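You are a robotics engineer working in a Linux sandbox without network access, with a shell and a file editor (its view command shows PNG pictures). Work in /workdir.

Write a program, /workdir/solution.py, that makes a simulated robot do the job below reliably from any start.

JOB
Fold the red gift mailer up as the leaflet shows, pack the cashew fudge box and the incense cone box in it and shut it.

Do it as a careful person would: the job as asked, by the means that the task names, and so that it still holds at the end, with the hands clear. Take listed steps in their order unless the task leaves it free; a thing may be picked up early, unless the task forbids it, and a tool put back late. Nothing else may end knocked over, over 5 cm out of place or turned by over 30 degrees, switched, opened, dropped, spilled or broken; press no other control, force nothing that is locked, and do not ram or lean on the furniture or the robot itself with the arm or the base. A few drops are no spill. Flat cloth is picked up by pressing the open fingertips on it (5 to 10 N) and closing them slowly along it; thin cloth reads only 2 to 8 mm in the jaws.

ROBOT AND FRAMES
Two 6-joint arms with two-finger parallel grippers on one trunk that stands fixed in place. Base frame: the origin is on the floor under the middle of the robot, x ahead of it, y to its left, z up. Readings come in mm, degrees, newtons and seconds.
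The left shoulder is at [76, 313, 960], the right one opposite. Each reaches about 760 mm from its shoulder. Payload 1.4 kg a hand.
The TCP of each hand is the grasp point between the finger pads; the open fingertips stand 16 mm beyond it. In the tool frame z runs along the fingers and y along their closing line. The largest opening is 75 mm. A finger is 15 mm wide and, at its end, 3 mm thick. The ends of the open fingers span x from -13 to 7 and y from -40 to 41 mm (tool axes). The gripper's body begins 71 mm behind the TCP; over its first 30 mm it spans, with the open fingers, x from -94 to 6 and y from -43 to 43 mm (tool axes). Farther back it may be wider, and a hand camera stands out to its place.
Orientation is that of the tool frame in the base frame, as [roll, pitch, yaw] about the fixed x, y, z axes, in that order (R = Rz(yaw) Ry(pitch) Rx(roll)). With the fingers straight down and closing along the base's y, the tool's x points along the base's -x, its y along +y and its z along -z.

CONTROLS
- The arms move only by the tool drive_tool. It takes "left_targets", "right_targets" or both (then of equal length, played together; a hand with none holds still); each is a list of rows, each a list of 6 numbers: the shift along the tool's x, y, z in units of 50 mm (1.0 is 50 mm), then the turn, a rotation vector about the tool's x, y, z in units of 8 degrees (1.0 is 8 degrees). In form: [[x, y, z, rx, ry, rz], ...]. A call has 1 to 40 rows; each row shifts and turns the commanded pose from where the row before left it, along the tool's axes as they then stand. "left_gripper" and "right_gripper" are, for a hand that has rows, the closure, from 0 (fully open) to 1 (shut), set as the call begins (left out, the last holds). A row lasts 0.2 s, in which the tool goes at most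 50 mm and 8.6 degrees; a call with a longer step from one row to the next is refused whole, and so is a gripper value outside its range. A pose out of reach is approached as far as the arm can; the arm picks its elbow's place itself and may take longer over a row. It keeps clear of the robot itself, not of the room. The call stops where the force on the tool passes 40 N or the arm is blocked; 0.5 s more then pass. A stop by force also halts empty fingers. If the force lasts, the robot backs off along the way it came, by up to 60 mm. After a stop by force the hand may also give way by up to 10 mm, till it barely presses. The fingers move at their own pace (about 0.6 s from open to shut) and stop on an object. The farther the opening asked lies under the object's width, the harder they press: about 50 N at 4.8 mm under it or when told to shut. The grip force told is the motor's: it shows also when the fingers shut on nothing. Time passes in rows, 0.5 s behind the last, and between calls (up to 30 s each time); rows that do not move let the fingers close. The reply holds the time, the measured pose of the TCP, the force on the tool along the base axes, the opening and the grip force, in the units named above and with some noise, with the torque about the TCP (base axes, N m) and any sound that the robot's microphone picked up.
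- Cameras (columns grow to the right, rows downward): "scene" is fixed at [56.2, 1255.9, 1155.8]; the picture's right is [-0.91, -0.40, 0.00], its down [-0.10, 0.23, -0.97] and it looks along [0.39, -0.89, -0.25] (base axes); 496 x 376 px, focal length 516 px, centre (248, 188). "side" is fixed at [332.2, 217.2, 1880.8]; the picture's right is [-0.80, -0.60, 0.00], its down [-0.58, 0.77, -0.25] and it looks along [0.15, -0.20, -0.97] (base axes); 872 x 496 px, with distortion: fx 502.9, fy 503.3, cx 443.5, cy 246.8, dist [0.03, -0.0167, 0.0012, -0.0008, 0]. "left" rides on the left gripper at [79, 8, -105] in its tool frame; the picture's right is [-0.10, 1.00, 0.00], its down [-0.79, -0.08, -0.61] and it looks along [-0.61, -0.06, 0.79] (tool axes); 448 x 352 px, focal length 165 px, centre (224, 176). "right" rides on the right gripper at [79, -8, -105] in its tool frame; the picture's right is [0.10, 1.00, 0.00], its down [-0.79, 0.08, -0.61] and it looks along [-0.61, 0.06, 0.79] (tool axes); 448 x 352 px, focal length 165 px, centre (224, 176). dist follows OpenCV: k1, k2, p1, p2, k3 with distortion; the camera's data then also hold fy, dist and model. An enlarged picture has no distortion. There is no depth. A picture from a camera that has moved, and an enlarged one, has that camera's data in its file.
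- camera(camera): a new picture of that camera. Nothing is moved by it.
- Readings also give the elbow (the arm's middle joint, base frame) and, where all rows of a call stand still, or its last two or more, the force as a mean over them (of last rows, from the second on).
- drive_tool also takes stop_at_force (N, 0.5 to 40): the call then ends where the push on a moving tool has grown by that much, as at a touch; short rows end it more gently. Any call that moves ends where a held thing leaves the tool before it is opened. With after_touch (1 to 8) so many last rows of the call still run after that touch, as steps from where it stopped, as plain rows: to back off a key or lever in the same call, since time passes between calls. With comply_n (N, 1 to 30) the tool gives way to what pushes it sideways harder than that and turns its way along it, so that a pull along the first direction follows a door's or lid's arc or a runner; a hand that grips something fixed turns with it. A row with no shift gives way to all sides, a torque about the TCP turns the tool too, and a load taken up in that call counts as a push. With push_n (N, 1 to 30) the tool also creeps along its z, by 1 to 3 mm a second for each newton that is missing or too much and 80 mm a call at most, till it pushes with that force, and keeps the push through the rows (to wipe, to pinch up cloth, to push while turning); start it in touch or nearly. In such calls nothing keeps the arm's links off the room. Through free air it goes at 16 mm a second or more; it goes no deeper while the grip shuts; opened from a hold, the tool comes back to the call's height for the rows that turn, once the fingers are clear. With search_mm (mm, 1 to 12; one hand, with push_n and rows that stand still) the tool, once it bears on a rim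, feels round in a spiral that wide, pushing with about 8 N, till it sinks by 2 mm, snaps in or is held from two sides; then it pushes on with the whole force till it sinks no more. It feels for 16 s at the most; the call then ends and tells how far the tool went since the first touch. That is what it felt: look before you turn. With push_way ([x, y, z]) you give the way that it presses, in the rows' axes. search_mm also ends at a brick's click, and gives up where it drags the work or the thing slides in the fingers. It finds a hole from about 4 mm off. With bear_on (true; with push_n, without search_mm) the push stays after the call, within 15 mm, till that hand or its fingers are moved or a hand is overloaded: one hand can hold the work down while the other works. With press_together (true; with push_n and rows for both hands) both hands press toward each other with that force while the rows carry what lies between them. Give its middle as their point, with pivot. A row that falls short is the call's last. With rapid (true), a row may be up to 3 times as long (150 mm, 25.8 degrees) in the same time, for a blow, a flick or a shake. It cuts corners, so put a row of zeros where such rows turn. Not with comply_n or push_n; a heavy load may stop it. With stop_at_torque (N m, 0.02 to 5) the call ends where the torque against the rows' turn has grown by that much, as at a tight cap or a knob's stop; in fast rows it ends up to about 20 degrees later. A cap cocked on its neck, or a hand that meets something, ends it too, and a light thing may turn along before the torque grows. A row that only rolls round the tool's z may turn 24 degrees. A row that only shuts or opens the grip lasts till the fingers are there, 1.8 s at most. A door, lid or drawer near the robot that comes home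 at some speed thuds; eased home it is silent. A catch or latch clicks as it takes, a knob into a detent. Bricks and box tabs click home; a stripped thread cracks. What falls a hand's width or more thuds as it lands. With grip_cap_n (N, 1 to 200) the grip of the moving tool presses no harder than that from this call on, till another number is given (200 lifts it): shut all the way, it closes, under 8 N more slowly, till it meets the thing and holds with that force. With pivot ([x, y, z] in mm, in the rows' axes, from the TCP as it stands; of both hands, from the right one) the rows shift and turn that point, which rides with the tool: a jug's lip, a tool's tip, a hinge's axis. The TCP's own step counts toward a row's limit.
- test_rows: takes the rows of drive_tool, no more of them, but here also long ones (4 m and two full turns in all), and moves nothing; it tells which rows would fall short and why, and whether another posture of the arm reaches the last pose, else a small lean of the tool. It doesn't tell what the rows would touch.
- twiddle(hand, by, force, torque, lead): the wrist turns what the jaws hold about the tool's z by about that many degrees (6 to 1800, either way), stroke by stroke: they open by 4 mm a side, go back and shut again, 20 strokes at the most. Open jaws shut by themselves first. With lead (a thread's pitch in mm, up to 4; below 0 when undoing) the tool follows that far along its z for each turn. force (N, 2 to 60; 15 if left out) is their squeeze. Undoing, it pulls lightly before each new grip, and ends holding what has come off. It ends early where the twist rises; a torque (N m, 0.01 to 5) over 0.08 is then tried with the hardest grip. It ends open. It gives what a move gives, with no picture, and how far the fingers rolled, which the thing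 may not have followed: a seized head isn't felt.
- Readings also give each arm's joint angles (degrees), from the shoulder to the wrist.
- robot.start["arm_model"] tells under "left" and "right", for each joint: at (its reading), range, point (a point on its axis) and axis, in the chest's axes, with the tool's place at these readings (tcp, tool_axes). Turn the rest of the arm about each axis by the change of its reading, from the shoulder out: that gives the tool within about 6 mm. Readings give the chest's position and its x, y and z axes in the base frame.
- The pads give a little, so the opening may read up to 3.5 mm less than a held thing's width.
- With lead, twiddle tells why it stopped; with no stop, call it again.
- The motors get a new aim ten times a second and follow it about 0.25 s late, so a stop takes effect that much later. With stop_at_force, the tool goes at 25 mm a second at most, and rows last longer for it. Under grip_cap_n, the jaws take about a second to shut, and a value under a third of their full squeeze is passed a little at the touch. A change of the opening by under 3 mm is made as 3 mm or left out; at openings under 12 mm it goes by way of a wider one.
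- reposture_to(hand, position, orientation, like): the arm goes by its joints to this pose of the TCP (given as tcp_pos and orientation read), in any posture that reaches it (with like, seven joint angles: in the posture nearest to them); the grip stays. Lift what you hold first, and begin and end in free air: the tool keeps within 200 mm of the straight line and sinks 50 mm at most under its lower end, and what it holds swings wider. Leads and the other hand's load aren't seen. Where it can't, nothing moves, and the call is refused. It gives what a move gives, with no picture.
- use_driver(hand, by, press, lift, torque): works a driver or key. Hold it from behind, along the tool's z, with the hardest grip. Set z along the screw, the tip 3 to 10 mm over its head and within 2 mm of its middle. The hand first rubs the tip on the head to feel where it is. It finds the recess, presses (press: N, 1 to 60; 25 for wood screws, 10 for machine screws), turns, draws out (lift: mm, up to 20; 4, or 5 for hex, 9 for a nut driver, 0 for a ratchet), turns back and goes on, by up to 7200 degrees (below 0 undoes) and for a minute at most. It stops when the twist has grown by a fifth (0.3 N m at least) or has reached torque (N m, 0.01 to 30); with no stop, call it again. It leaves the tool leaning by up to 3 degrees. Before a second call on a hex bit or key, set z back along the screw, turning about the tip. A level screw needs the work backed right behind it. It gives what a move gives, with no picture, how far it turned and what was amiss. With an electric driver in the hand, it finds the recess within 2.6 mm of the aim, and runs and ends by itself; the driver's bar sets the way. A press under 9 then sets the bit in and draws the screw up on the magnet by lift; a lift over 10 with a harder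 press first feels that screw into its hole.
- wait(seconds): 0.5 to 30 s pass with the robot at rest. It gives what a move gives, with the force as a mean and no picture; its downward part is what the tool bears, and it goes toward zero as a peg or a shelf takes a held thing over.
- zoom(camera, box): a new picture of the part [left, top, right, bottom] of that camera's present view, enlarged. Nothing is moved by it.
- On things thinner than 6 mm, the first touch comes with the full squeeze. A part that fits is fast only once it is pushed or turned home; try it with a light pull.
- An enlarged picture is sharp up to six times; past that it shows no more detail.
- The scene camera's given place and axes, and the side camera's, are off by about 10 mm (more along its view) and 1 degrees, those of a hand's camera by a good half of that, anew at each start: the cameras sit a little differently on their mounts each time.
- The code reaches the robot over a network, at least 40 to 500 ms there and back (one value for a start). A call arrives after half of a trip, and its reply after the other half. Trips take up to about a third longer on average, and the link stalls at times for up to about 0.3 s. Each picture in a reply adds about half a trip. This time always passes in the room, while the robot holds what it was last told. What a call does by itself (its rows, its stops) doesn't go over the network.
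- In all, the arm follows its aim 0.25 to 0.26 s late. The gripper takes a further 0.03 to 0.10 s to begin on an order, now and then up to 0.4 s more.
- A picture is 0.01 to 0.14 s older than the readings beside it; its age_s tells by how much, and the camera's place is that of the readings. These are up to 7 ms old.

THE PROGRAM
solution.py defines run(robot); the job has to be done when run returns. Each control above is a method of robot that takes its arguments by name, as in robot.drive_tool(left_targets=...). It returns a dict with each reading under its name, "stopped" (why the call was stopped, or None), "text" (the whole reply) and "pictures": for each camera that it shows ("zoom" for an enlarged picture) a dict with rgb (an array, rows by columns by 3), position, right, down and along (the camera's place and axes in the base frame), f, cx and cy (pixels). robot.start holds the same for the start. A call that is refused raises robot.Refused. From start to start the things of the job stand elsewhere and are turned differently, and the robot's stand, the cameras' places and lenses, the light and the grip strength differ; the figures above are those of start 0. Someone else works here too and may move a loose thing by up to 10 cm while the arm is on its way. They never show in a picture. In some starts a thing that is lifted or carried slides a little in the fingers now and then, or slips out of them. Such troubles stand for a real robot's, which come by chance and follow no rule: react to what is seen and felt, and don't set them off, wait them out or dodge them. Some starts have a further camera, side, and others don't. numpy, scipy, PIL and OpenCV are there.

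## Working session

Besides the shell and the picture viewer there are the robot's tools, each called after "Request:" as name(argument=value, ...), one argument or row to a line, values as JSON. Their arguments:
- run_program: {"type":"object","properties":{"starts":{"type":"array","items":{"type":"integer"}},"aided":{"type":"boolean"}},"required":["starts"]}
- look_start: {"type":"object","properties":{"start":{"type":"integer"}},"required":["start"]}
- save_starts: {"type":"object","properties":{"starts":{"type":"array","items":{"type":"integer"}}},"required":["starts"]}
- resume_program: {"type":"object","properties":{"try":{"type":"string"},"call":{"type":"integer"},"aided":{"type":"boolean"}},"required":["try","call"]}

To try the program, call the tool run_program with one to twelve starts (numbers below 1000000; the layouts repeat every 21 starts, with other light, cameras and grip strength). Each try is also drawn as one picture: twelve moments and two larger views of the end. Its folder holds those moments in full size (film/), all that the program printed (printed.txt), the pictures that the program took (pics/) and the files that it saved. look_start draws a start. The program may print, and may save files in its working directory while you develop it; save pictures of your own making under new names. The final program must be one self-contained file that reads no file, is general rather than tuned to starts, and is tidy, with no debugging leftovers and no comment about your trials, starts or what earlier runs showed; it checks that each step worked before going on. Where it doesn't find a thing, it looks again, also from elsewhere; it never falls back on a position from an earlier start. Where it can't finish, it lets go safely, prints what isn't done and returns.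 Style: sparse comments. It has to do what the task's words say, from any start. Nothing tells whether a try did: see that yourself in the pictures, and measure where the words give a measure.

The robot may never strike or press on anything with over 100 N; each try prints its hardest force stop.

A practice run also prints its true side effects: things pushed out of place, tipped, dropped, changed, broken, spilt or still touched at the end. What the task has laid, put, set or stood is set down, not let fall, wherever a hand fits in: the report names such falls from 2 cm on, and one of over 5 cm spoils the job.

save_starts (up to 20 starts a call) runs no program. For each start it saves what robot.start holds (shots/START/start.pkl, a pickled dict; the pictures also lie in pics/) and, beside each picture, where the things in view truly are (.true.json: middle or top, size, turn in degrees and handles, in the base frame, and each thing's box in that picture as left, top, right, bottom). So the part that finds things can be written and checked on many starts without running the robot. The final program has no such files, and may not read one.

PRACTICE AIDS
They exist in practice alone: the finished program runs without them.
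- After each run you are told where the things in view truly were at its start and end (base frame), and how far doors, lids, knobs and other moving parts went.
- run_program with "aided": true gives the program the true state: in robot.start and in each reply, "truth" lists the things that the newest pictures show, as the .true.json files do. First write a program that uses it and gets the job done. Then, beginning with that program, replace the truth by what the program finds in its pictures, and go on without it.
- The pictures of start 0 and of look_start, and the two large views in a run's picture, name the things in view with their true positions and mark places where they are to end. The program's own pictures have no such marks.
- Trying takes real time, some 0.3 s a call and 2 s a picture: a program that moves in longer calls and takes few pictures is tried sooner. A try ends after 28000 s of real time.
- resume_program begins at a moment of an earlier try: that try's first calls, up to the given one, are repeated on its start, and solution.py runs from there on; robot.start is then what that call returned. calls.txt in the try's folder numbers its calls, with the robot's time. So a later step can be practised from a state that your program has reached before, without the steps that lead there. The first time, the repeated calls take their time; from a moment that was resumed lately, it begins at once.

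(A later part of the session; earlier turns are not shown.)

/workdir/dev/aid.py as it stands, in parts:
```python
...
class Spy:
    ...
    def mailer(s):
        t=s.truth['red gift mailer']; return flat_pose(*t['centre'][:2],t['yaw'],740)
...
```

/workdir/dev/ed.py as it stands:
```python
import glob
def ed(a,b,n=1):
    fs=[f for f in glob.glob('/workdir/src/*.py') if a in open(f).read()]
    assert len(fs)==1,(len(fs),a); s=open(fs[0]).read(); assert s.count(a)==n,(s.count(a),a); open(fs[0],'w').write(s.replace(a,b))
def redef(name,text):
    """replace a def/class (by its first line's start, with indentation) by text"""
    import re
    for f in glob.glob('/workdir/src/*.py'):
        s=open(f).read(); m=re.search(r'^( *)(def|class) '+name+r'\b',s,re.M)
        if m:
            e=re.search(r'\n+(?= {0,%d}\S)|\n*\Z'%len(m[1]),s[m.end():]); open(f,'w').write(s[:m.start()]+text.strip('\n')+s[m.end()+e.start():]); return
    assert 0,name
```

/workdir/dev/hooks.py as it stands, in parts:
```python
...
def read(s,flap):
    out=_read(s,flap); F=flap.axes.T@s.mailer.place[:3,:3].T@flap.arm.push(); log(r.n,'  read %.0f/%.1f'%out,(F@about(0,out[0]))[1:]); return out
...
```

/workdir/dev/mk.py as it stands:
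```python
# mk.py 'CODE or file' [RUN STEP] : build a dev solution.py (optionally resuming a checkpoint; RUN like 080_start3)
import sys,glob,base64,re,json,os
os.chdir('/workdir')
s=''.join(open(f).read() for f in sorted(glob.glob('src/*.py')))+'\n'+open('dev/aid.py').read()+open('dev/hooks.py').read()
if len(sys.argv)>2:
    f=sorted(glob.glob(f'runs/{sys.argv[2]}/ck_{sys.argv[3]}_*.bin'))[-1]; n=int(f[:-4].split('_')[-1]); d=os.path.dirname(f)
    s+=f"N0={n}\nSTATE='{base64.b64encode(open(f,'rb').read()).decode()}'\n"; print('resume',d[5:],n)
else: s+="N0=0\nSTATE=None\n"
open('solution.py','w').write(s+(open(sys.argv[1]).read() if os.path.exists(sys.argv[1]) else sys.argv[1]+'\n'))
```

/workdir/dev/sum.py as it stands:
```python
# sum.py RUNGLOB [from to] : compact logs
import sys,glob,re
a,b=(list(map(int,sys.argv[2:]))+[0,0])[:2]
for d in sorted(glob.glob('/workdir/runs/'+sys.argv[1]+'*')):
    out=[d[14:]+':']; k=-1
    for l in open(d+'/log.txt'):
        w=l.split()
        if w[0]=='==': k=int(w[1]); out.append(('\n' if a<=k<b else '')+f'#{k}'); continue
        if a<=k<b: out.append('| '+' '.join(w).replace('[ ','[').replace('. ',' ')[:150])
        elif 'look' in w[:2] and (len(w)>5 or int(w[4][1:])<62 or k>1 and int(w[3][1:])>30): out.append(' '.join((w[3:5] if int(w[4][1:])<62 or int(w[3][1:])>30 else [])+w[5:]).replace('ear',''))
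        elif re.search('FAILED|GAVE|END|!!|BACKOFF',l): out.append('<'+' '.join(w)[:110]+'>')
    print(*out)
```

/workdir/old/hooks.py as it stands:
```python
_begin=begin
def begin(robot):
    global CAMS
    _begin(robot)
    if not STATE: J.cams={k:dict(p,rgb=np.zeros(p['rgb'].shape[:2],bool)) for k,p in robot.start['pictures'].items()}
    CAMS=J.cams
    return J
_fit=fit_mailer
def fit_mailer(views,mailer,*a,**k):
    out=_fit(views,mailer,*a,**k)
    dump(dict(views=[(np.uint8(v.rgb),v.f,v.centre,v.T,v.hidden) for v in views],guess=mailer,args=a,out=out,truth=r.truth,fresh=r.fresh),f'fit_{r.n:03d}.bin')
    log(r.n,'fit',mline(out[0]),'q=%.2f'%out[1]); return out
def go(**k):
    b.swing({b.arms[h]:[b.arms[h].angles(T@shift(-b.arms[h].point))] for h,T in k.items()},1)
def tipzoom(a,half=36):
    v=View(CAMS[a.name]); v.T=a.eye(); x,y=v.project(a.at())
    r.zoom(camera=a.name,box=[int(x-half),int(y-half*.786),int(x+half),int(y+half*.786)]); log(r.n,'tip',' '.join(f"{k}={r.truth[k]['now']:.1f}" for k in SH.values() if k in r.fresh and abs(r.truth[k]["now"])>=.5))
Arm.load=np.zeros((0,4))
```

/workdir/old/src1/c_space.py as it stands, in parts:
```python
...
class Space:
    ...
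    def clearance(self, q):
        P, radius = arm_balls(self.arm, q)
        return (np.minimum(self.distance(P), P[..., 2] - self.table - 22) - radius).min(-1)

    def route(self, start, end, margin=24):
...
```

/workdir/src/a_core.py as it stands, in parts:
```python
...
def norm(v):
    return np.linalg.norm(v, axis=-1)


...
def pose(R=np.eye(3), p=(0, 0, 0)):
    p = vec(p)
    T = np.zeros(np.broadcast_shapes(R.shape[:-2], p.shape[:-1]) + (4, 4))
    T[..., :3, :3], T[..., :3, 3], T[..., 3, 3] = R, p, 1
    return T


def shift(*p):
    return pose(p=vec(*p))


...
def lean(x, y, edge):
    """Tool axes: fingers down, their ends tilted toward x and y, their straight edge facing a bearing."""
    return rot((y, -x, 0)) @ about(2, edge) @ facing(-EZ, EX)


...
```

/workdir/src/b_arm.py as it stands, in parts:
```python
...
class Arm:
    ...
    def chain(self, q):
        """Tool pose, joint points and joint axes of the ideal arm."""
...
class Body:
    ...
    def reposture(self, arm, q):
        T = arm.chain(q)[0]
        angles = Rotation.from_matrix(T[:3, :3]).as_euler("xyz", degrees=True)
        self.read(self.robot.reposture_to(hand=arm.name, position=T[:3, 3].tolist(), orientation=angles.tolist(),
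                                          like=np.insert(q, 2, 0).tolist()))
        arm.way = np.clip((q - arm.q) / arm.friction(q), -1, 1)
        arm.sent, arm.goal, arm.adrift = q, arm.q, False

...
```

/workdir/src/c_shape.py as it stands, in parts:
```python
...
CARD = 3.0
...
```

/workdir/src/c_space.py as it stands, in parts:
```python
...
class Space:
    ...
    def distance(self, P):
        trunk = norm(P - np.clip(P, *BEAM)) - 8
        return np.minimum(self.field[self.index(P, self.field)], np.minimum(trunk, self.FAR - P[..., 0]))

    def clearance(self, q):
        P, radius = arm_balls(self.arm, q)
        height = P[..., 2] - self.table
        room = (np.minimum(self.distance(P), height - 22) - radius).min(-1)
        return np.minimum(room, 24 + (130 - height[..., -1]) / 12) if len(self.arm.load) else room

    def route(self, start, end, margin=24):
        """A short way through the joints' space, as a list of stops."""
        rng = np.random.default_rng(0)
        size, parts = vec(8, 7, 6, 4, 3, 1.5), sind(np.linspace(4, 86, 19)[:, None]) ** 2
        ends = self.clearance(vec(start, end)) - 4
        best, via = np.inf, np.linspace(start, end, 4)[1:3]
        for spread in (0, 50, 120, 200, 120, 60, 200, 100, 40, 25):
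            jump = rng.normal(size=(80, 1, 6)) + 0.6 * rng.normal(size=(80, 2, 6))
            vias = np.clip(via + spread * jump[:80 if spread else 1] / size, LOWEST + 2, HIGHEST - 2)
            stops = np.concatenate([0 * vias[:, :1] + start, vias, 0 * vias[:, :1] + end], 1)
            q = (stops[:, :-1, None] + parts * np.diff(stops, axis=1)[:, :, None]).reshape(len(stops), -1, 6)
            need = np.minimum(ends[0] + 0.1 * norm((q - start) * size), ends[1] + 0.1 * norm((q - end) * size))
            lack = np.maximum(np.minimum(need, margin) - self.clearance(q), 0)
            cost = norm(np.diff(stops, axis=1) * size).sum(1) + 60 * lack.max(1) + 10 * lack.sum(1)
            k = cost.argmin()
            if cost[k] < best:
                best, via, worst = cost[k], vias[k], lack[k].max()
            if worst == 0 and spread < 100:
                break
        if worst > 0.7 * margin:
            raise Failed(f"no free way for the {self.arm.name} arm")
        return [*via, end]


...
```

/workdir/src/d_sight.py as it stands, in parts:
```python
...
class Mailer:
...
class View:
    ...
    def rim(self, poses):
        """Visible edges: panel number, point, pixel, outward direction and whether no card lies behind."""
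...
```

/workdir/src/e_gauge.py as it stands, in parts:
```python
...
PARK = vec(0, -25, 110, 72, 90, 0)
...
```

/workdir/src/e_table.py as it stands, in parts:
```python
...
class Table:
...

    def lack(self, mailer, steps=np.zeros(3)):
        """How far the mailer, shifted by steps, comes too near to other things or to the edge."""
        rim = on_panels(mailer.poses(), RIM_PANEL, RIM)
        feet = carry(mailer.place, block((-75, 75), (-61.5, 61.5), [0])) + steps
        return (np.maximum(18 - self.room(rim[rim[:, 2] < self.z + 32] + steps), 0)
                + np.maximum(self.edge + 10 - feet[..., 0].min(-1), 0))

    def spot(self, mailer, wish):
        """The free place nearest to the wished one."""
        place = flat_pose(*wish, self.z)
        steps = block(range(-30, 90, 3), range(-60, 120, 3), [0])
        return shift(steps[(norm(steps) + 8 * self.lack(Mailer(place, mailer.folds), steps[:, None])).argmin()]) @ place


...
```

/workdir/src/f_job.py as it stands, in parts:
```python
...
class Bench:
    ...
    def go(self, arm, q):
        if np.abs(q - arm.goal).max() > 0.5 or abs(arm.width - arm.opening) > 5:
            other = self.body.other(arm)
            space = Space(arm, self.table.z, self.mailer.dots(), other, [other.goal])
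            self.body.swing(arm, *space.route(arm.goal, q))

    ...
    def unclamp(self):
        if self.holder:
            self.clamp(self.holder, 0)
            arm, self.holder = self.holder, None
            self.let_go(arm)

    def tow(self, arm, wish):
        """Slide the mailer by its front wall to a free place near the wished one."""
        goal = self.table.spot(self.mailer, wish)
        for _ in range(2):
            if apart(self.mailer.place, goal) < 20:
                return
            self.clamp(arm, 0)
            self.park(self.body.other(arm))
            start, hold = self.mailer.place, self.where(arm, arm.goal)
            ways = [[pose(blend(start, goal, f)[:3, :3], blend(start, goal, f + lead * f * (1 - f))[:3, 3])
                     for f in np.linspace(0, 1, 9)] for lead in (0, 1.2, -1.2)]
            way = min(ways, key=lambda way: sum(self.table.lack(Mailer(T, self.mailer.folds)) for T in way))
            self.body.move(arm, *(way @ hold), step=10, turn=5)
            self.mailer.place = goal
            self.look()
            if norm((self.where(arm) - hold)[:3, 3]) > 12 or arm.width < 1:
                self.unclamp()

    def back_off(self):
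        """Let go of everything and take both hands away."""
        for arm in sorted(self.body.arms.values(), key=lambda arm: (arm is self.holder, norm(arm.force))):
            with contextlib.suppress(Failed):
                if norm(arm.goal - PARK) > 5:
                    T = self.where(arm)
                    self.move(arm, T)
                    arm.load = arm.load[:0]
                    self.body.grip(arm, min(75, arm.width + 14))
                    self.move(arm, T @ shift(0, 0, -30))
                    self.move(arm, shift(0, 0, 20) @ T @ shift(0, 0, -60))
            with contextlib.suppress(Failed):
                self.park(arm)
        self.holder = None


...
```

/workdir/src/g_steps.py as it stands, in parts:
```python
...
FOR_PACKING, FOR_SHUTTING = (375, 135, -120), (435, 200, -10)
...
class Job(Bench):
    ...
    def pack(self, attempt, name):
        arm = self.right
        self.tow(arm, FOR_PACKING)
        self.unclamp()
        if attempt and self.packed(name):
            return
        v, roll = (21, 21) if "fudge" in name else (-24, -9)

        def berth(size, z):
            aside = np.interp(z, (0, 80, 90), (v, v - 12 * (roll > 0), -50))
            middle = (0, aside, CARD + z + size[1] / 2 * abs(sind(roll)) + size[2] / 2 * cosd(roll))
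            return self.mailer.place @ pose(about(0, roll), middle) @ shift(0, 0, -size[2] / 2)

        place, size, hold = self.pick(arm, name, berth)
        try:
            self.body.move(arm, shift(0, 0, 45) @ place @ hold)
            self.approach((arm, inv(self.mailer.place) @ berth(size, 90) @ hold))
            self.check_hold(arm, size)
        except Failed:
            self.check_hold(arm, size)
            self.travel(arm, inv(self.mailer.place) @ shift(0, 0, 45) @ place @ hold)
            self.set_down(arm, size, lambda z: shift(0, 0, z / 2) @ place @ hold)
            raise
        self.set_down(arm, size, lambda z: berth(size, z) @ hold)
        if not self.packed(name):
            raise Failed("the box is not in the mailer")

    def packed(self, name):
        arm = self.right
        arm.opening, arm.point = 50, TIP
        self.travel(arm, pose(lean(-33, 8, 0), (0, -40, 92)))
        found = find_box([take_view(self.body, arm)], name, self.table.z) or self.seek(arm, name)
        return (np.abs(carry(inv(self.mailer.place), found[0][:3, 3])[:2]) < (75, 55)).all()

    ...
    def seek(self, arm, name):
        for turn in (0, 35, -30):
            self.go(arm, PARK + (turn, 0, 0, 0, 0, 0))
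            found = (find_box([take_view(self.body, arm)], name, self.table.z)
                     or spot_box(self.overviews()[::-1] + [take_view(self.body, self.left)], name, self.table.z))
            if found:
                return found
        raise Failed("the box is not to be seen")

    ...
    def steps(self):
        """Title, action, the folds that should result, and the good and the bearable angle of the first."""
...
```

View /tmp/m.png

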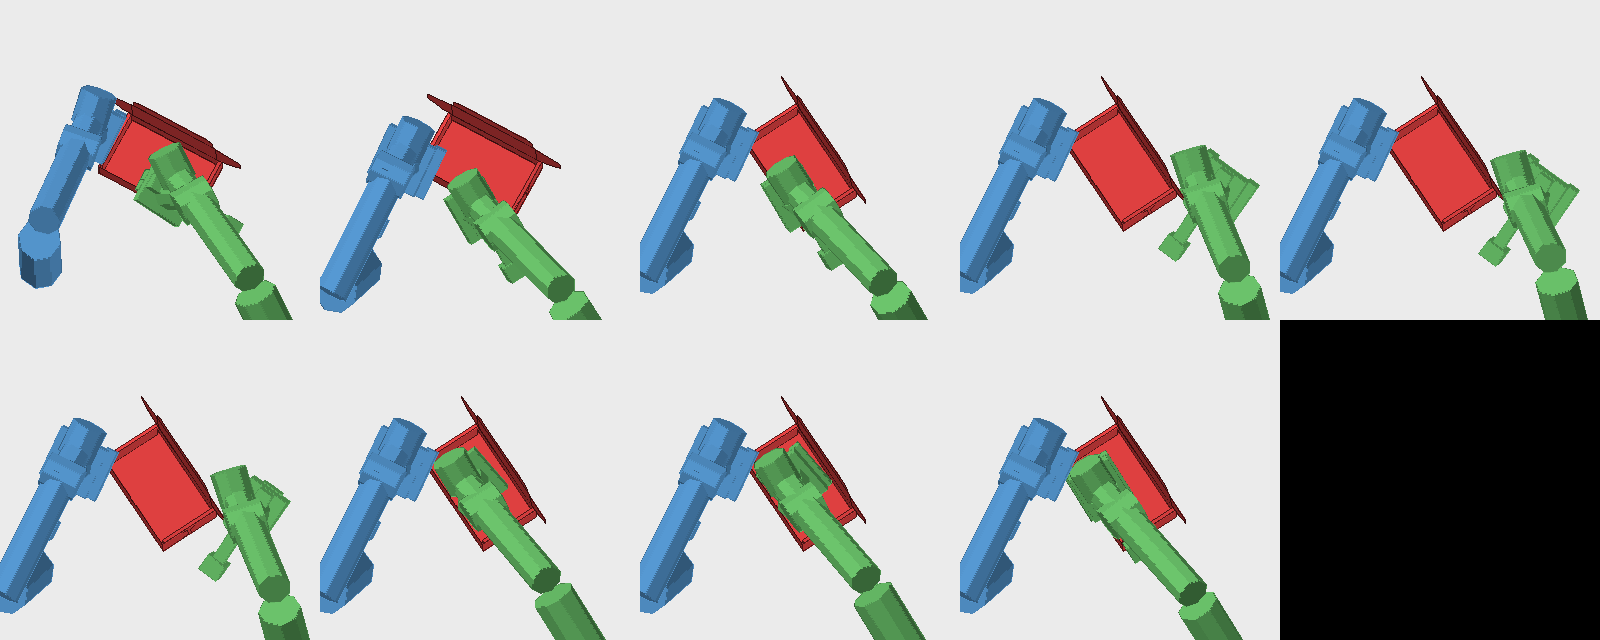

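```bash
cd /workdir && python3 - <<'E'
exec(open('/workdir/dev/ed.py').read())
ed('''        height = P[..., 2] - self.table
        room = (np.minimum(self.distance(P), height - 22) - radius).min(-1)
        return np.minimum(room, 24 + (130 - height[..., -1]) / 12) if len(self.arm.load) else room
''','''        return (np.minimum(self.distance(P), P[..., 2] - self.table - 22) - radius).min(-1)
''')
ed('''            k = cost.argmin()
''','''            if len(self.arm.load):
                cost += 4 * self.arm.chain(q)[0][..., 2, 3].max(1)
            k = cost.argmin()
''')
ed('''"""A short way through the joints' space, as a list of stops."""''','''"""A short way through the joints' space, low where the hand is laden, as a list of stops."""''')
ed('''            aside = np.interp(z, (0, 80, 90), (v, v - 12 * (roll > 0), -50))
            middle = (0, aside, CARD''','''            aside = np.interp(z, (0, 80, 90), (v, v - 12 * (roll > 0), -42))
            middle = (3 * max(z - 80, 0), aside, CARD''')
redef('park','''
    def park(self, arm, turn=0):
        arm.opening, q = 75, PARK + (turn, 0, 0, 0, 0, 0)
        self.go(arm, q)
        if arm.adrift:
            self.body.reposture(arm, q)
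''')
ed('self.go(arm, PARK + (turn, 0, 0, 0, 0, 0))\n            found','self.park(arm, turn)\n            found')
ed('if norm(arm.goal - PARK) > 5:','if norm((arm.goal - PARK)[1:]) > 8:')
ed('''        self.tow(arm, FOR_PACKING)
        self.unclamp()
''','''        self.tow(arm, FOR_PACKING, 40)
        self.unclamp()
        self.park(self.left, -25)
''')
ed('def tow(self, arm, wish):','def tow(self, arm, wish, margin=18):'); ed('goal = self.table.spot(self.mailer, wish)\n','goal = self.table.spot(self.mailer, wish, margin)\n')
ed('def lack(self, mailer, steps=np.zeros(3)):','def lack(self, mailer, margin=18, steps=0):'); ed('np.maximum(18 - self.room(rim[','np.maximum(margin - self.room(rim[')
ed('def spot(self, mailer, wish):','def spot(self, mailer, wish, margin=18):')
ed('''        return shift(steps[(norm(steps) + 8 * self.lack(Mailer(place, mailer.folds), steps[:, None])).argmin()]) @ place''','''        lack = self.lack(Mailer(place, mailer.folds), margin, steps[:, None])
        return shift(steps[(norm(steps) + 8 * lack).argmin()]) @ place''')
ed('pose(lean(-33, 8, 0), (0, -40, 92))','pose(lean(-33, 8, 0), (10, -40, 92))')
E
for l in "7 14 0" "1 19 3"; do STOP=17 python3 dev/dry.py $l | awk '$2>=14||/FAIL/' & done; wait; python3 dev/mk.py 'TRIES=2'
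```

```text
1 14 pack the cashew fudge box [435. 135.] card=(4,rf2,lid,set_down)
1 15 pack the incense cone box [435. 135.] card=(-5,rj5,tuck,set_down)
1 total 675s
19 14 pack the cashew fudge box [375. 135.] card=(4,rf2,lid,set_down)
19 15 pack the incense cone box [375. 135.] room=(2,r4,travel) card=(-1,rj5,tuck,set_down)
19 total 654s
3 14 pack the cashew fudge box [375. 135.] card=(4,rf2,lid,set_down)
3 15 pack the incense cone box [375. 135.] room=(2,r6,travel) card=(-1,rj5,tuck,set_down)
3 total 660s
7 14 pack the cashew fudge box [375. 189.] card=(4,rf2,lid,set_down)
7 15 pack the incense cone box [375. 189.] card=(3,rj5,tuck,set_down)
7 16 fold the left wing [415. 195.] arms=(8,f1,j5,park) beam=(14,cam,travel)
7 total 674s
14 14 pack the cashew fudge box [375. 171.] card=(4,rf2,lid,set_down)
14 15 pack the incense cone box [375. 171.] card=(2,rj5,tuck,set_down)
14 total 650s
0 14 pack the cashew fudge box [396. 135.] card=(4,rf2,lid,set_down)
0 15 pack the incense cone box [396. 135.] card=(-3,rj5,tuck,set_down)
0 total 675s
```

```bash
cd /workdir && python3 - <<'E'
exec(open('/workdir/dev/ed.py').read())
ed('(21, 21) if "fudge" in name else (-24, -9)','(22, 22) if "fudge" in name else (-24, -7)')
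E
python3 dev/mk.py 'TRIES=2'; (sleep 300; top -b -n1 | head -15 > /tmp/top.txt; ls runs >> /tmp/top.txt) > /dev/null 2>&1 &
```

```text
(no output)
```

Request:
run_program(
  starts=[3,4,5,7],
  aided=true,
)

```text
start 3: the program ran to its end; ended at 831 s after 452 calls; force stops 0; side effects: none; picture: runs/081_start3/film.png
truly, at the start (base frame, mm): red gift mailer middle [487.0, 167.0, 741.0], turned -61.0 degrees; cashew fudge box middle [421.0, -309.0, 753.0], turned -107.0 degrees; red gift mailer inside top [490.0, 169.0, 743.0], turned -61.0 degrees; incense cone box middle [510.0, -334.0, 752.0], turned -102.0 degrees; red gift mailer left inner wall middle [388.0, 346.0, 741.0], turned to 0.0 degrees (shut 90.0, open 0.0); red gift mailer left wall top middle [405.0, 316.0, 741.0], turned to 0.0 degrees (shut 90.0, open 0.0); red gift mailer right front ear middle [467.0, 11.0, 741.0], turned to -0.0 degrees (shut 90.0, open 0.0); red gift mailer left outer wall middle [422.0, 285.0, 741.0], turned to 0.0 degrees (shut 90.0, open 0.0); gold gift tray middle [464.0, -321.0, 746.0], turned -105.0 degrees; red gift mailer left back ear middle [506.0, 322.0, 741.0], turned to 0.0 degrees (shut 90.0, open 0.0); red gift mailer front wall middle [405.0, 122.0, 741.0], turned to 0.0 degrees (shut 90.0, open 0.0); red gift mailer left front ear middle [345.0, 234.0, 741.0], turned to -0.0 degrees (shut 90.0, open 0.0); red gift mailer left lid wing middle [594.0, 357.0, 741.0], turned to 0.0 degrees (shut 90.0, open 0.0); red gift mailer right wall top middle [568.0, 18.0, 741.0], turned to 0.0 degrees (shut 90.0, open 0.0); red gift mailer right inner wall middle [585.0, -12.0, 741.0], turned to 0.0 degrees (shut 90.0, open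 0.0); red gift mailer right outer wall middle [551.0, 48.0, 741.0], turned to 0.0 degrees (shut 90.0, open 0.0)
truly, at the end (base frame, mm): red gift mailer middle [378.0, 134.0, 741.0], turned -121.0 degrees; cashew fudge box middle [421.0, -309.0, 753.0], turned -107.0 degrees; red gift mailer inside top [381.0, 132.0, 743.0], turned -121.0 degrees; incense cone box middle [510.0, -334.0, 752.0], turned -102.0 degrees; red gift mailer tuck flap middle [432.0, 102.0, 952.0], turned to -0.5 degrees (shut 90.0, open 0.0); red gift mailer left wall top middle [429.0, 220.0, 805.0], turned to 80.0 degrees (shut 90.0, open 0.0); red gift mailer left lid wing middle [491.0, 202.0, 865.0], turned to 0.1 degrees (shut 90.0, open 0.0); red gift mailer front wall middle [325.0, 166.0, 773.0], turned to 90.4 degrees (shut 90.0, open 0.0); red gift mailer left front ear middle [400.0, 238.0, 772.0], turned to 89.6 degrees (shut 90.0, open 0.0); red gift mailer lid middle [432.0, 102.0, 864.0], turned to 0.2 degrees (shut 90.0, open 0.0); red gift mailer left inner wall middle [427.0, 217.0, 775.0], turned to 99.2 degrees (shut 90.0, open 0.0); red gift mailer left outer wall middle [431.0, 223.0, 773.0], turned to 89.6 degrees (shut 90.0, open 0.0); red gift mailer left back ear middle [458.0, 203.0, 772.0], turned to 89.5 degrees (shut 90.0, open 0.0); red gift mailer right wall top middle [327.0, 48.0, 805.0], turned to 80.4 degrees (shut 90.0, open 0.0); red gift mailer right front ear middle [298.0, 65.0, 772.0], turned to 89.6 degrees (shut 90.0, open 0.0); gold gift tray middle [464.0, -321.0, 746.0], turned -105.0 degrees
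truly, parts that move: red gift mailer left inner wall turns from 90 (shut) to 0 (open) degrees: 0 at the start, 0 to 107.1 on the way, 99.2 at the end; red gift mailer left wall top turns from 90 (shut) to 0 (open) degrees: 0 at the start, 0 to 99.8 on the way, 80 at the end; red gift mailer right front ear turns from 90 (shut) to 0 (open) degrees: -0 at the start, -49.4 to 161.7 on the way, 89.6 at the end; red gift mailer left outer wall turns from 90 (shut) to 0 (open) degrees: 0 at the start, 0 to 90.4 on the way, 89.6 at the end; red gift mailer left back ear turns from 90 (shut) to 0 (open) degrees: 0 at the start, -66.4 to 155.4 on the way, 89.5 at the end; red gift mailer front wall turns from 90 (shut) to 0 (open) degrees: 0 at the start, 0 to 155.3 on the way, 90.4 at the end; red gift mailer left front ear turns from 90 (shut) to 0 (open) degrees: -0 at the start, -49.4 to 171.3 on the way, 89.6 at the end; red gift mailer left lid wing turns from 90 (shut) to 0 (open) degrees: 0 at the start, 0 to 0.1 on the way, 0.1 at the end
pack the cashew fudge box: the box is not in the jaws
pack the cashew fudge box: the box is not in the jaws

start 4: the program ran to its end; ended at 876 s after 464 calls; force stops 0; side effects: none; picture: runs/081_start4/film.png
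truly, at the start (base frame, mm): red gift mailer middle [405.0, 277.0, 741.0], turned -39.0 degrees; cashew fudge box middle [380.0, -206.0, 753.0], turned 1.0 degrees; red gift mailer inside top [407.0, 280.0, 743.0], turned -39.0 degrees; incense cone box middle [376.0, -113.0, 752.0], turned 6.0 degrees; gold gift tray middle [378.0, -161.0, 746.0], turned 3.0 degrees; red gift mailer front wall middle [347.0, 204.0, 741.0], turned to 0.0 degrees (shut 90.0, open 0.0); red gift mailer left front ear middle [248.0, 285.0, 741.0], turned to -0.0 degrees (shut 90.0, open 0.0); red gift mailer left outer wall middle [300.0, 361.0, 741.0], turned to 0.0 degrees (shut 90.0, open 0.0); red gift mailer right front ear middle [446.0, 125.0, 741.0], turned to -0.0 degrees (shut 90.0, open 0.0); red gift mailer left wall top middle [273.0, 383.0, 741.0], turned to 0.0 degrees (shut 90.0, open 0.0); red gift mailer right outer wall middle [510.0, 192.0, 741.0], turned to 0.0 degrees (shut 90.0, open 0.0); red gift mailer back wall middle [464.0, 349.0, 741.0], turned to -0.0 degrees (shut 90.0, open 0.0); red gift mailer left inner wall middle [246.0, 405.0, 741.0], turned to 0.0 degrees (shut 90.0, open 0.0); red gift mailer right wall top middle [537.0, 170.0, 741.0], turned to 0.0 degrees (shut 90.0, open 0.0); red gift mailer left back ear middle [364.0, 428.0, 741.0], turned to 0.0 degrees (shut 90.0, open 0.0); red gift mailer right back ear middle [562.0, 268.0, 741.0], turned to 0.0 degrees (shut 90.0, open 0.0)
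truly, at the end (base frame, mm): red gift mailer middle [372.0, 132.0, 741.0], turned -120.0 degrees; cashew fudge box middle [386.0, 108.0, 752.0], turned 61.0 degrees; red gift mailer inside top [376.0, 130.0, 743.0], turned -120.0 degrees; incense cone box middle [376.0, -113.0, 752.0], turned 6.0 degrees; red gift mailer tuck flap middle [427.0, 100.0, 952.0], turned to -0.7 degrees (shut 90.0, open 0.0); red gift mailer left wall top middle [422.0, 218.0, 805.0], turned to 81.3 degrees (shut 90.0, open 0.0); red gift mailer left lid wing middle [484.0, 200.0, 865.0], turned to 0.2 degrees (shut 90.0, open 0.0); red gift mailer front wall middle [319.0, 162.0, 773.0], turned to 90.2 degrees (shut 90.0, open 0.0); red gift mailer left front ear middle [393.0, 235.0, 772.0], turned to 89.6 degrees (shut 90.0, open 0.0); red gift mailer lid middle [426.0, 100.0, 864.0], turned to 0.1 degrees (shut 90.0, open 0.0); red gift mailer left inner wall middle [420.0, 215.0, 775.0], turned to 98.0 degrees (shut 90.0, open 0.0); red gift mailer left outer wall middle [424.0, 221.0, 773.0], turned to 89.6 degrees (shut 90.0, open 0.0); gold gift tray middle [378.0, -161.0, 746.0], turned 3.0 degrees; red gift mailer left back ear middle [452.0, 201.0, 772.0], turned to 89.5 degrees (shut 90.0, open 0.0); red gift mailer right wall top middle [322.0, 45.0, 805.0], turned to 80.2 degrees (shut 90.0, open 0.0); red gift mailer right lid wing middle [369.0, 0.0, 865.0], turned to 0.0 degrees (shut 90.0, open 0.0)
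truly, parts that move: red gift mailer front wall turns from 90 (shut) to 0 (open) degrees: 0 at the start, 0 to 154.4 on the way, 90.2 at the end; red gift mailer left front ear turns from 90 (shut) to 0 (open) degrees: -0 at the start, -52.5 to 164.2 on the way, 89.6 at the end; red gift mailer left outer wall turns from 90 (shut) to 0 (open) degrees: 0 at the start, 0 to 90.4 on the way, 89.6 at the end; red gift mailer right front ear turns from 90 (shut) to 0 (open) degrees: -0 at the start, -52.5 to 156.3 on the way, 89.6 at the end; red gift mailer left wall top turns from 90 (shut) to 0 (open) degrees: 0 at the start, 0 to 99.2 on the way, 81.3 at the end; red gift mailer right outer wall turns from 90 (shut) to 0 (open) degrees: 0 at the start, 0 to 90.4 on the way, 89.6 at the end; red gift mailer back wall turns from 90 (shut) to 0 (open) degrees: -0 at the start, -0 to 159.5 on the way, 89.3 at the end; red gift mailer left inner wall turns from 90 (shut) to 0 (open) degrees: 0 at the start, 0 to 108.7 on the way, 98 at the end
crease the back wall: a move is beyond the left arm's reach
pack the cashew fudge box: the box is not to be seen
pack the cashew fudge box: the box is not to be seen

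start 5: the program ran to its end; ended at 1354 s after 657 calls; force stops 0; side effects: none; picture: runs/081_start5/film.png
truly, at the start (base frame, mm): red gift mailer middle [469.0, 141.0, 741.0], turned -56.0 degrees; cashew fudge box middle [452.0, -223.0, 753.0], turned -21.0 degrees; red gift mailer inside top [473.0, 143.0, 743.0], turned -56.0 degrees; incense cone box middle [483.0, -135.0, 752.0], turned -16.0 degrees; red gift mailer left inner wall middle [354.0, 310.0, 741.0], turned to 0.0 degrees (shut 90.0, open 0.0); red gift mailer left wall top middle [374.0, 281.0, 741.0], turned to 0.0 degrees (shut 90.0, open 0.0); red gift mailer left outer wall middle [393.0, 253.0, 741.0], turned to 0.0 degrees (shut 90.0, open 0.0); red gift mailer left back ear middle [473.0, 298.0, 741.0], turned to 0.0 degrees (shut 90.0, open 0.0); red gift mailer left front ear middle [322.0, 195.0, 741.0], turned to -0.0 degrees (shut 90.0, open 0.0); red gift mailer left lid wing middle [557.0, 341.0, 741.0], turned to 0.0 degrees (shut 90.0, open 0.0); gold gift tray middle [467.0, -180.0, 746.0], turned -19.0 degrees
truly, at the end (base frame, mm): red gift mailer middle [445.0, 197.0, 741.0], turned -11.0 degrees; cashew fudge box middle [453.0, 228.0, 752.0], turned 170.0 degrees; red gift mailer inside top [445.0, 201.0, 743.0], turned -11.0 degrees; incense cone box middle [445.0, 169.0, 751.0], turned 168.0 degrees; red gift mailer left wall top middle [346.0, 217.0, 805.0], turned to 80.9 degrees (shut 90.0, open 0.0); red gift mailer left back ear middle [353.0, 249.0, 771.0], turned to 89.6 degrees (shut 90.0, open 0.0); red gift mailer left lid wing middle [356.0, 215.0, 779.0], turned to 93.9 degrees (shut 90.0, open 0.0); red gift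 mailer left outer wall middle [343.0, 217.0, 773.0], turned to 89.6 degrees (shut 90.0, open 0.0); red gift mailer left inner wall middle [350.0, 216.0, 775.0], turned to 98.3 degrees (shut 90.0, open 0.0); red gift mailer left front ear middle [340.0, 183.0, 772.0], turned to 89.5 degrees (shut 90.0, open 0.0); red gift mailer lid middle [445.0, 197.0, 802.0], turned to 91.0 degrees (shut 90.0, open 0.0); red gift mailer back wall middle [457.0, 256.0, 773.0], turned to 91.2 degrees (shut 90.0, open 0.0); red gift mailer tuck flap middle [433.0, 139.0, 772.0], turned to 88.6 degrees (shut 90.0, open 0.0); red gift mailer front wall middle [432.0, 136.0, 773.0], turned to 89.2 degrees (shut 90.0, open 0.0); gold gift tray middle [468.0, -179.0, 746.0], turned -19.0 degrees; red gift mailer right wall top middle [543.0, 177.0, 805.0], turned to 82.0 degrees (shut 90.0, open 0.0)
truly, parts that move: red gift mailer left inner wall turns from 90 (shut) to 0 (open) degrees: 0 at the start, 0 to 108.3 on the way, 98.3 at the end; red gift mailer left wall top turns from 90 (shut) to 0 (open) degrees: 0 at the start, 0 to 99.2 on the way, 80.9 at the end; red gift mailer left outer wall turns from 90 (shut) to 0 (open) degrees: 0 at the start, 0 to 90.4 on the way, 89.6 at the end; red gift mailer left back ear turns from 90 (shut) to 0 (open) degrees: 0 at the start, -67 to 152.2 on the way, 89.6 at the end; red gift mailer left front ear turns from 90 (shut) to 0 (open) degrees: -0 at the start, -48.2 to 166.4 on the way, 89.5 at the end; red gift mailer left lid wing turns from 90 (shut) to 0 (open) degrees: 0 at the start, 0 to 172 on the way, 93.9 at the end; red gift mailer front wall turns from 90 (shut) to 0 (open) degrees: 0 at the start, 0 to 152.2 on the way, 89.2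 at the end; red gift mailer back wall turns from 90 (shut) to 0 (open) degrees: -0 at the start, -0 to 157.9 on the way, 91.2 at the end
pack the cashew fudge box: an arm out of reach

start 7: the program ran to its end; ended at 1451 s after 717 calls; force stops 0; side effects: none; picture: runs/081_start7/film.png
truly, at the start (base frame, mm): red gift mailer middle [498.0, 224.0, 741.0], turned -60.0 degrees; cashew fudge box middle [391.0, -28.0, 753.0], turned 169.0 degrees; red gift mailer inside top [502.0, 226.0, 743.0], turned -60.0 degrees; incense cone box middle [376.0, -120.0, 752.0], turned 174.0 degrees; red gift mailer left front ear middle [355.0, 288.0, 741.0], turned to -0.0 degrees (shut 90.0, open 0.0); red gift mailer left outer wall middle [431.0, 341.0, 741.0], turned to 0.0 degrees (shut 90.0, open 0.0); red gift mailer left wall top middle [413.0, 371.0, 741.0], turned to 0.0 degrees (shut 90.0, open 0.0); red gift mailer left inner wall middle [396.0, 400.0, 741.0], turned to 0.0 degrees (shut 90.0, open 0.0); red gift mailer front wall middle [418.0, 177.0, 741.0], turned to 0.0 degrees (shut 90.0, open 0.0); red gift mailer left back ear middle [514.0, 380.0, 741.0], turned to 0.0 degrees (shut 90.0, open 0.0); red gift mailer back wall middle [579.0, 270.0, 741.0], turned to -0.0 degrees (shut 90.0, open 0.0); red gift mailer right front ear middle [483.0, 67.0, 741.0], turned to -0.0 degrees (shut 90.0, open 0.0); red gift mailer left lid wing middle [601.0, 416.0, 741.0], turned to 0.0 degrees (shut 90.0, open 0.0); red gift mailer right outer wall middle [566.0, 107.0, 741.0], turned to 0.0 degrees (shut 90.0, open 0.0); red gift mailer lid middle [658.0, 316.0, 741.0], turned to 0.0 degrees (shut 90.0, open 0.0); red gift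 mailer right back ear middle [641.0, 159.0, 741.0], turned to 0.0 degrees (shut 90.0, open 0.0)
truly, at the end (base frame, mm): red gift mailer middle [417.0, 165.0, 741.0], turned -4.0 degrees; cashew fudge box middle [451.0, 155.0, 752.0], turned -5.0 degrees; red gift mailer inside top [417.0, 169.0, 743.0], turned -4.0 degrees; incense cone box middle [409.0, 130.0, 769.0], turned -4.0 degrees; red gift mailer left wall top middle [317.0, 172.0, 805.0], turned to 80.9 degrees (shut 90.0, open 0.0); red gift mailer left lid wing middle [325.0, 168.0, 792.0], turned to 90.2 degrees (shut 90.0, open 0.0); red gift mailer left back ear middle [319.0, 206.0, 771.0], turned to 89.6 degrees (shut 90.0, open 0.0); red gift mailer left outer wall middle [313.0, 173.0, 773.0], turned to 89.6 degrees (shut 90.0, open 0.0); red gift mailer left inner wall middle [320.0, 172.0, 775.0], turned to 98.3 degrees (shut 90.0, open 0.0); red gift mailer lid middle [417.0, 166.0, 815.0], turned to 78.7 degrees (shut 90.0, open 0.0); red gift mailer left front ear middle [314.0, 138.0, 772.0], turned to 89.5 degrees (shut 90.0, open 0.0); red gift mailer back wall middle [421.0, 226.0, 773.0], turned to 91.0 degrees (shut 90.0, open 0.0); red gift mailer tuck flap middle [412.0, 107.0, 798.0], turned to 98.6 degrees (shut 90.0, open 0.0); red gift mailer front wall middle [412.0, 103.0, 773.0], turned to 89.1 degrees (shut 90.0, open 0.0); red gift mailer right wall top middle [516.0, 157.0, 805.0], turned to 80.5 degrees (shut 90.0, open 0.0); red gift mailer right lid wing middle [507.0, 154.0, 792.0], turned to 93.7 degrees (shut 90.0, open 0.0)
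truly, parts that move: red gift mailer left front ear turns from 90 (shut) to 0 (open) degrees: -0 at the start, -50.1 to 168.7 on the way, 89.5 at the end; red gift mailer left outer wall turns from 90 (shut) to 0 (open) degrees: 0 at the start, 0 to 90.4 on the way, 89.6 at the end; red gift mailer left wall top turns from 90 (shut) to 0 (open) degrees: 0 at the start, 0 to 99.3 on the way, 80.9 at the end; red gift mailer left inner wall turns from 90 (shut) to 0 (open) degrees: 0 at the start, 0 to 107.3 on the way, 98.3 at the end; red gift mailer front wall turns from 90 (shut) to 0 (open) degrees: 0 at the start, 0 to 153.5 on the way, 89.1 at the end; red gift mailer left back ear turns from 90 (shut) to 0 (open) degrees: 0 at the start, -72.2 to 156.9 on the way, 89.6 at the end; red gift mailer back wall turns from 90 (shut) to 0 (open) degrees: -0 at the start, -0 to 162.2 on the way, 91 at the end; red gift mailer right front ear turns from 90 (shut) to 0 (open) degrees: -0 at the start, -50.1 to 168.3 on the way, 89.6 at the end
pack the cashew fudge box: a move is beyond the right arm's reach
```

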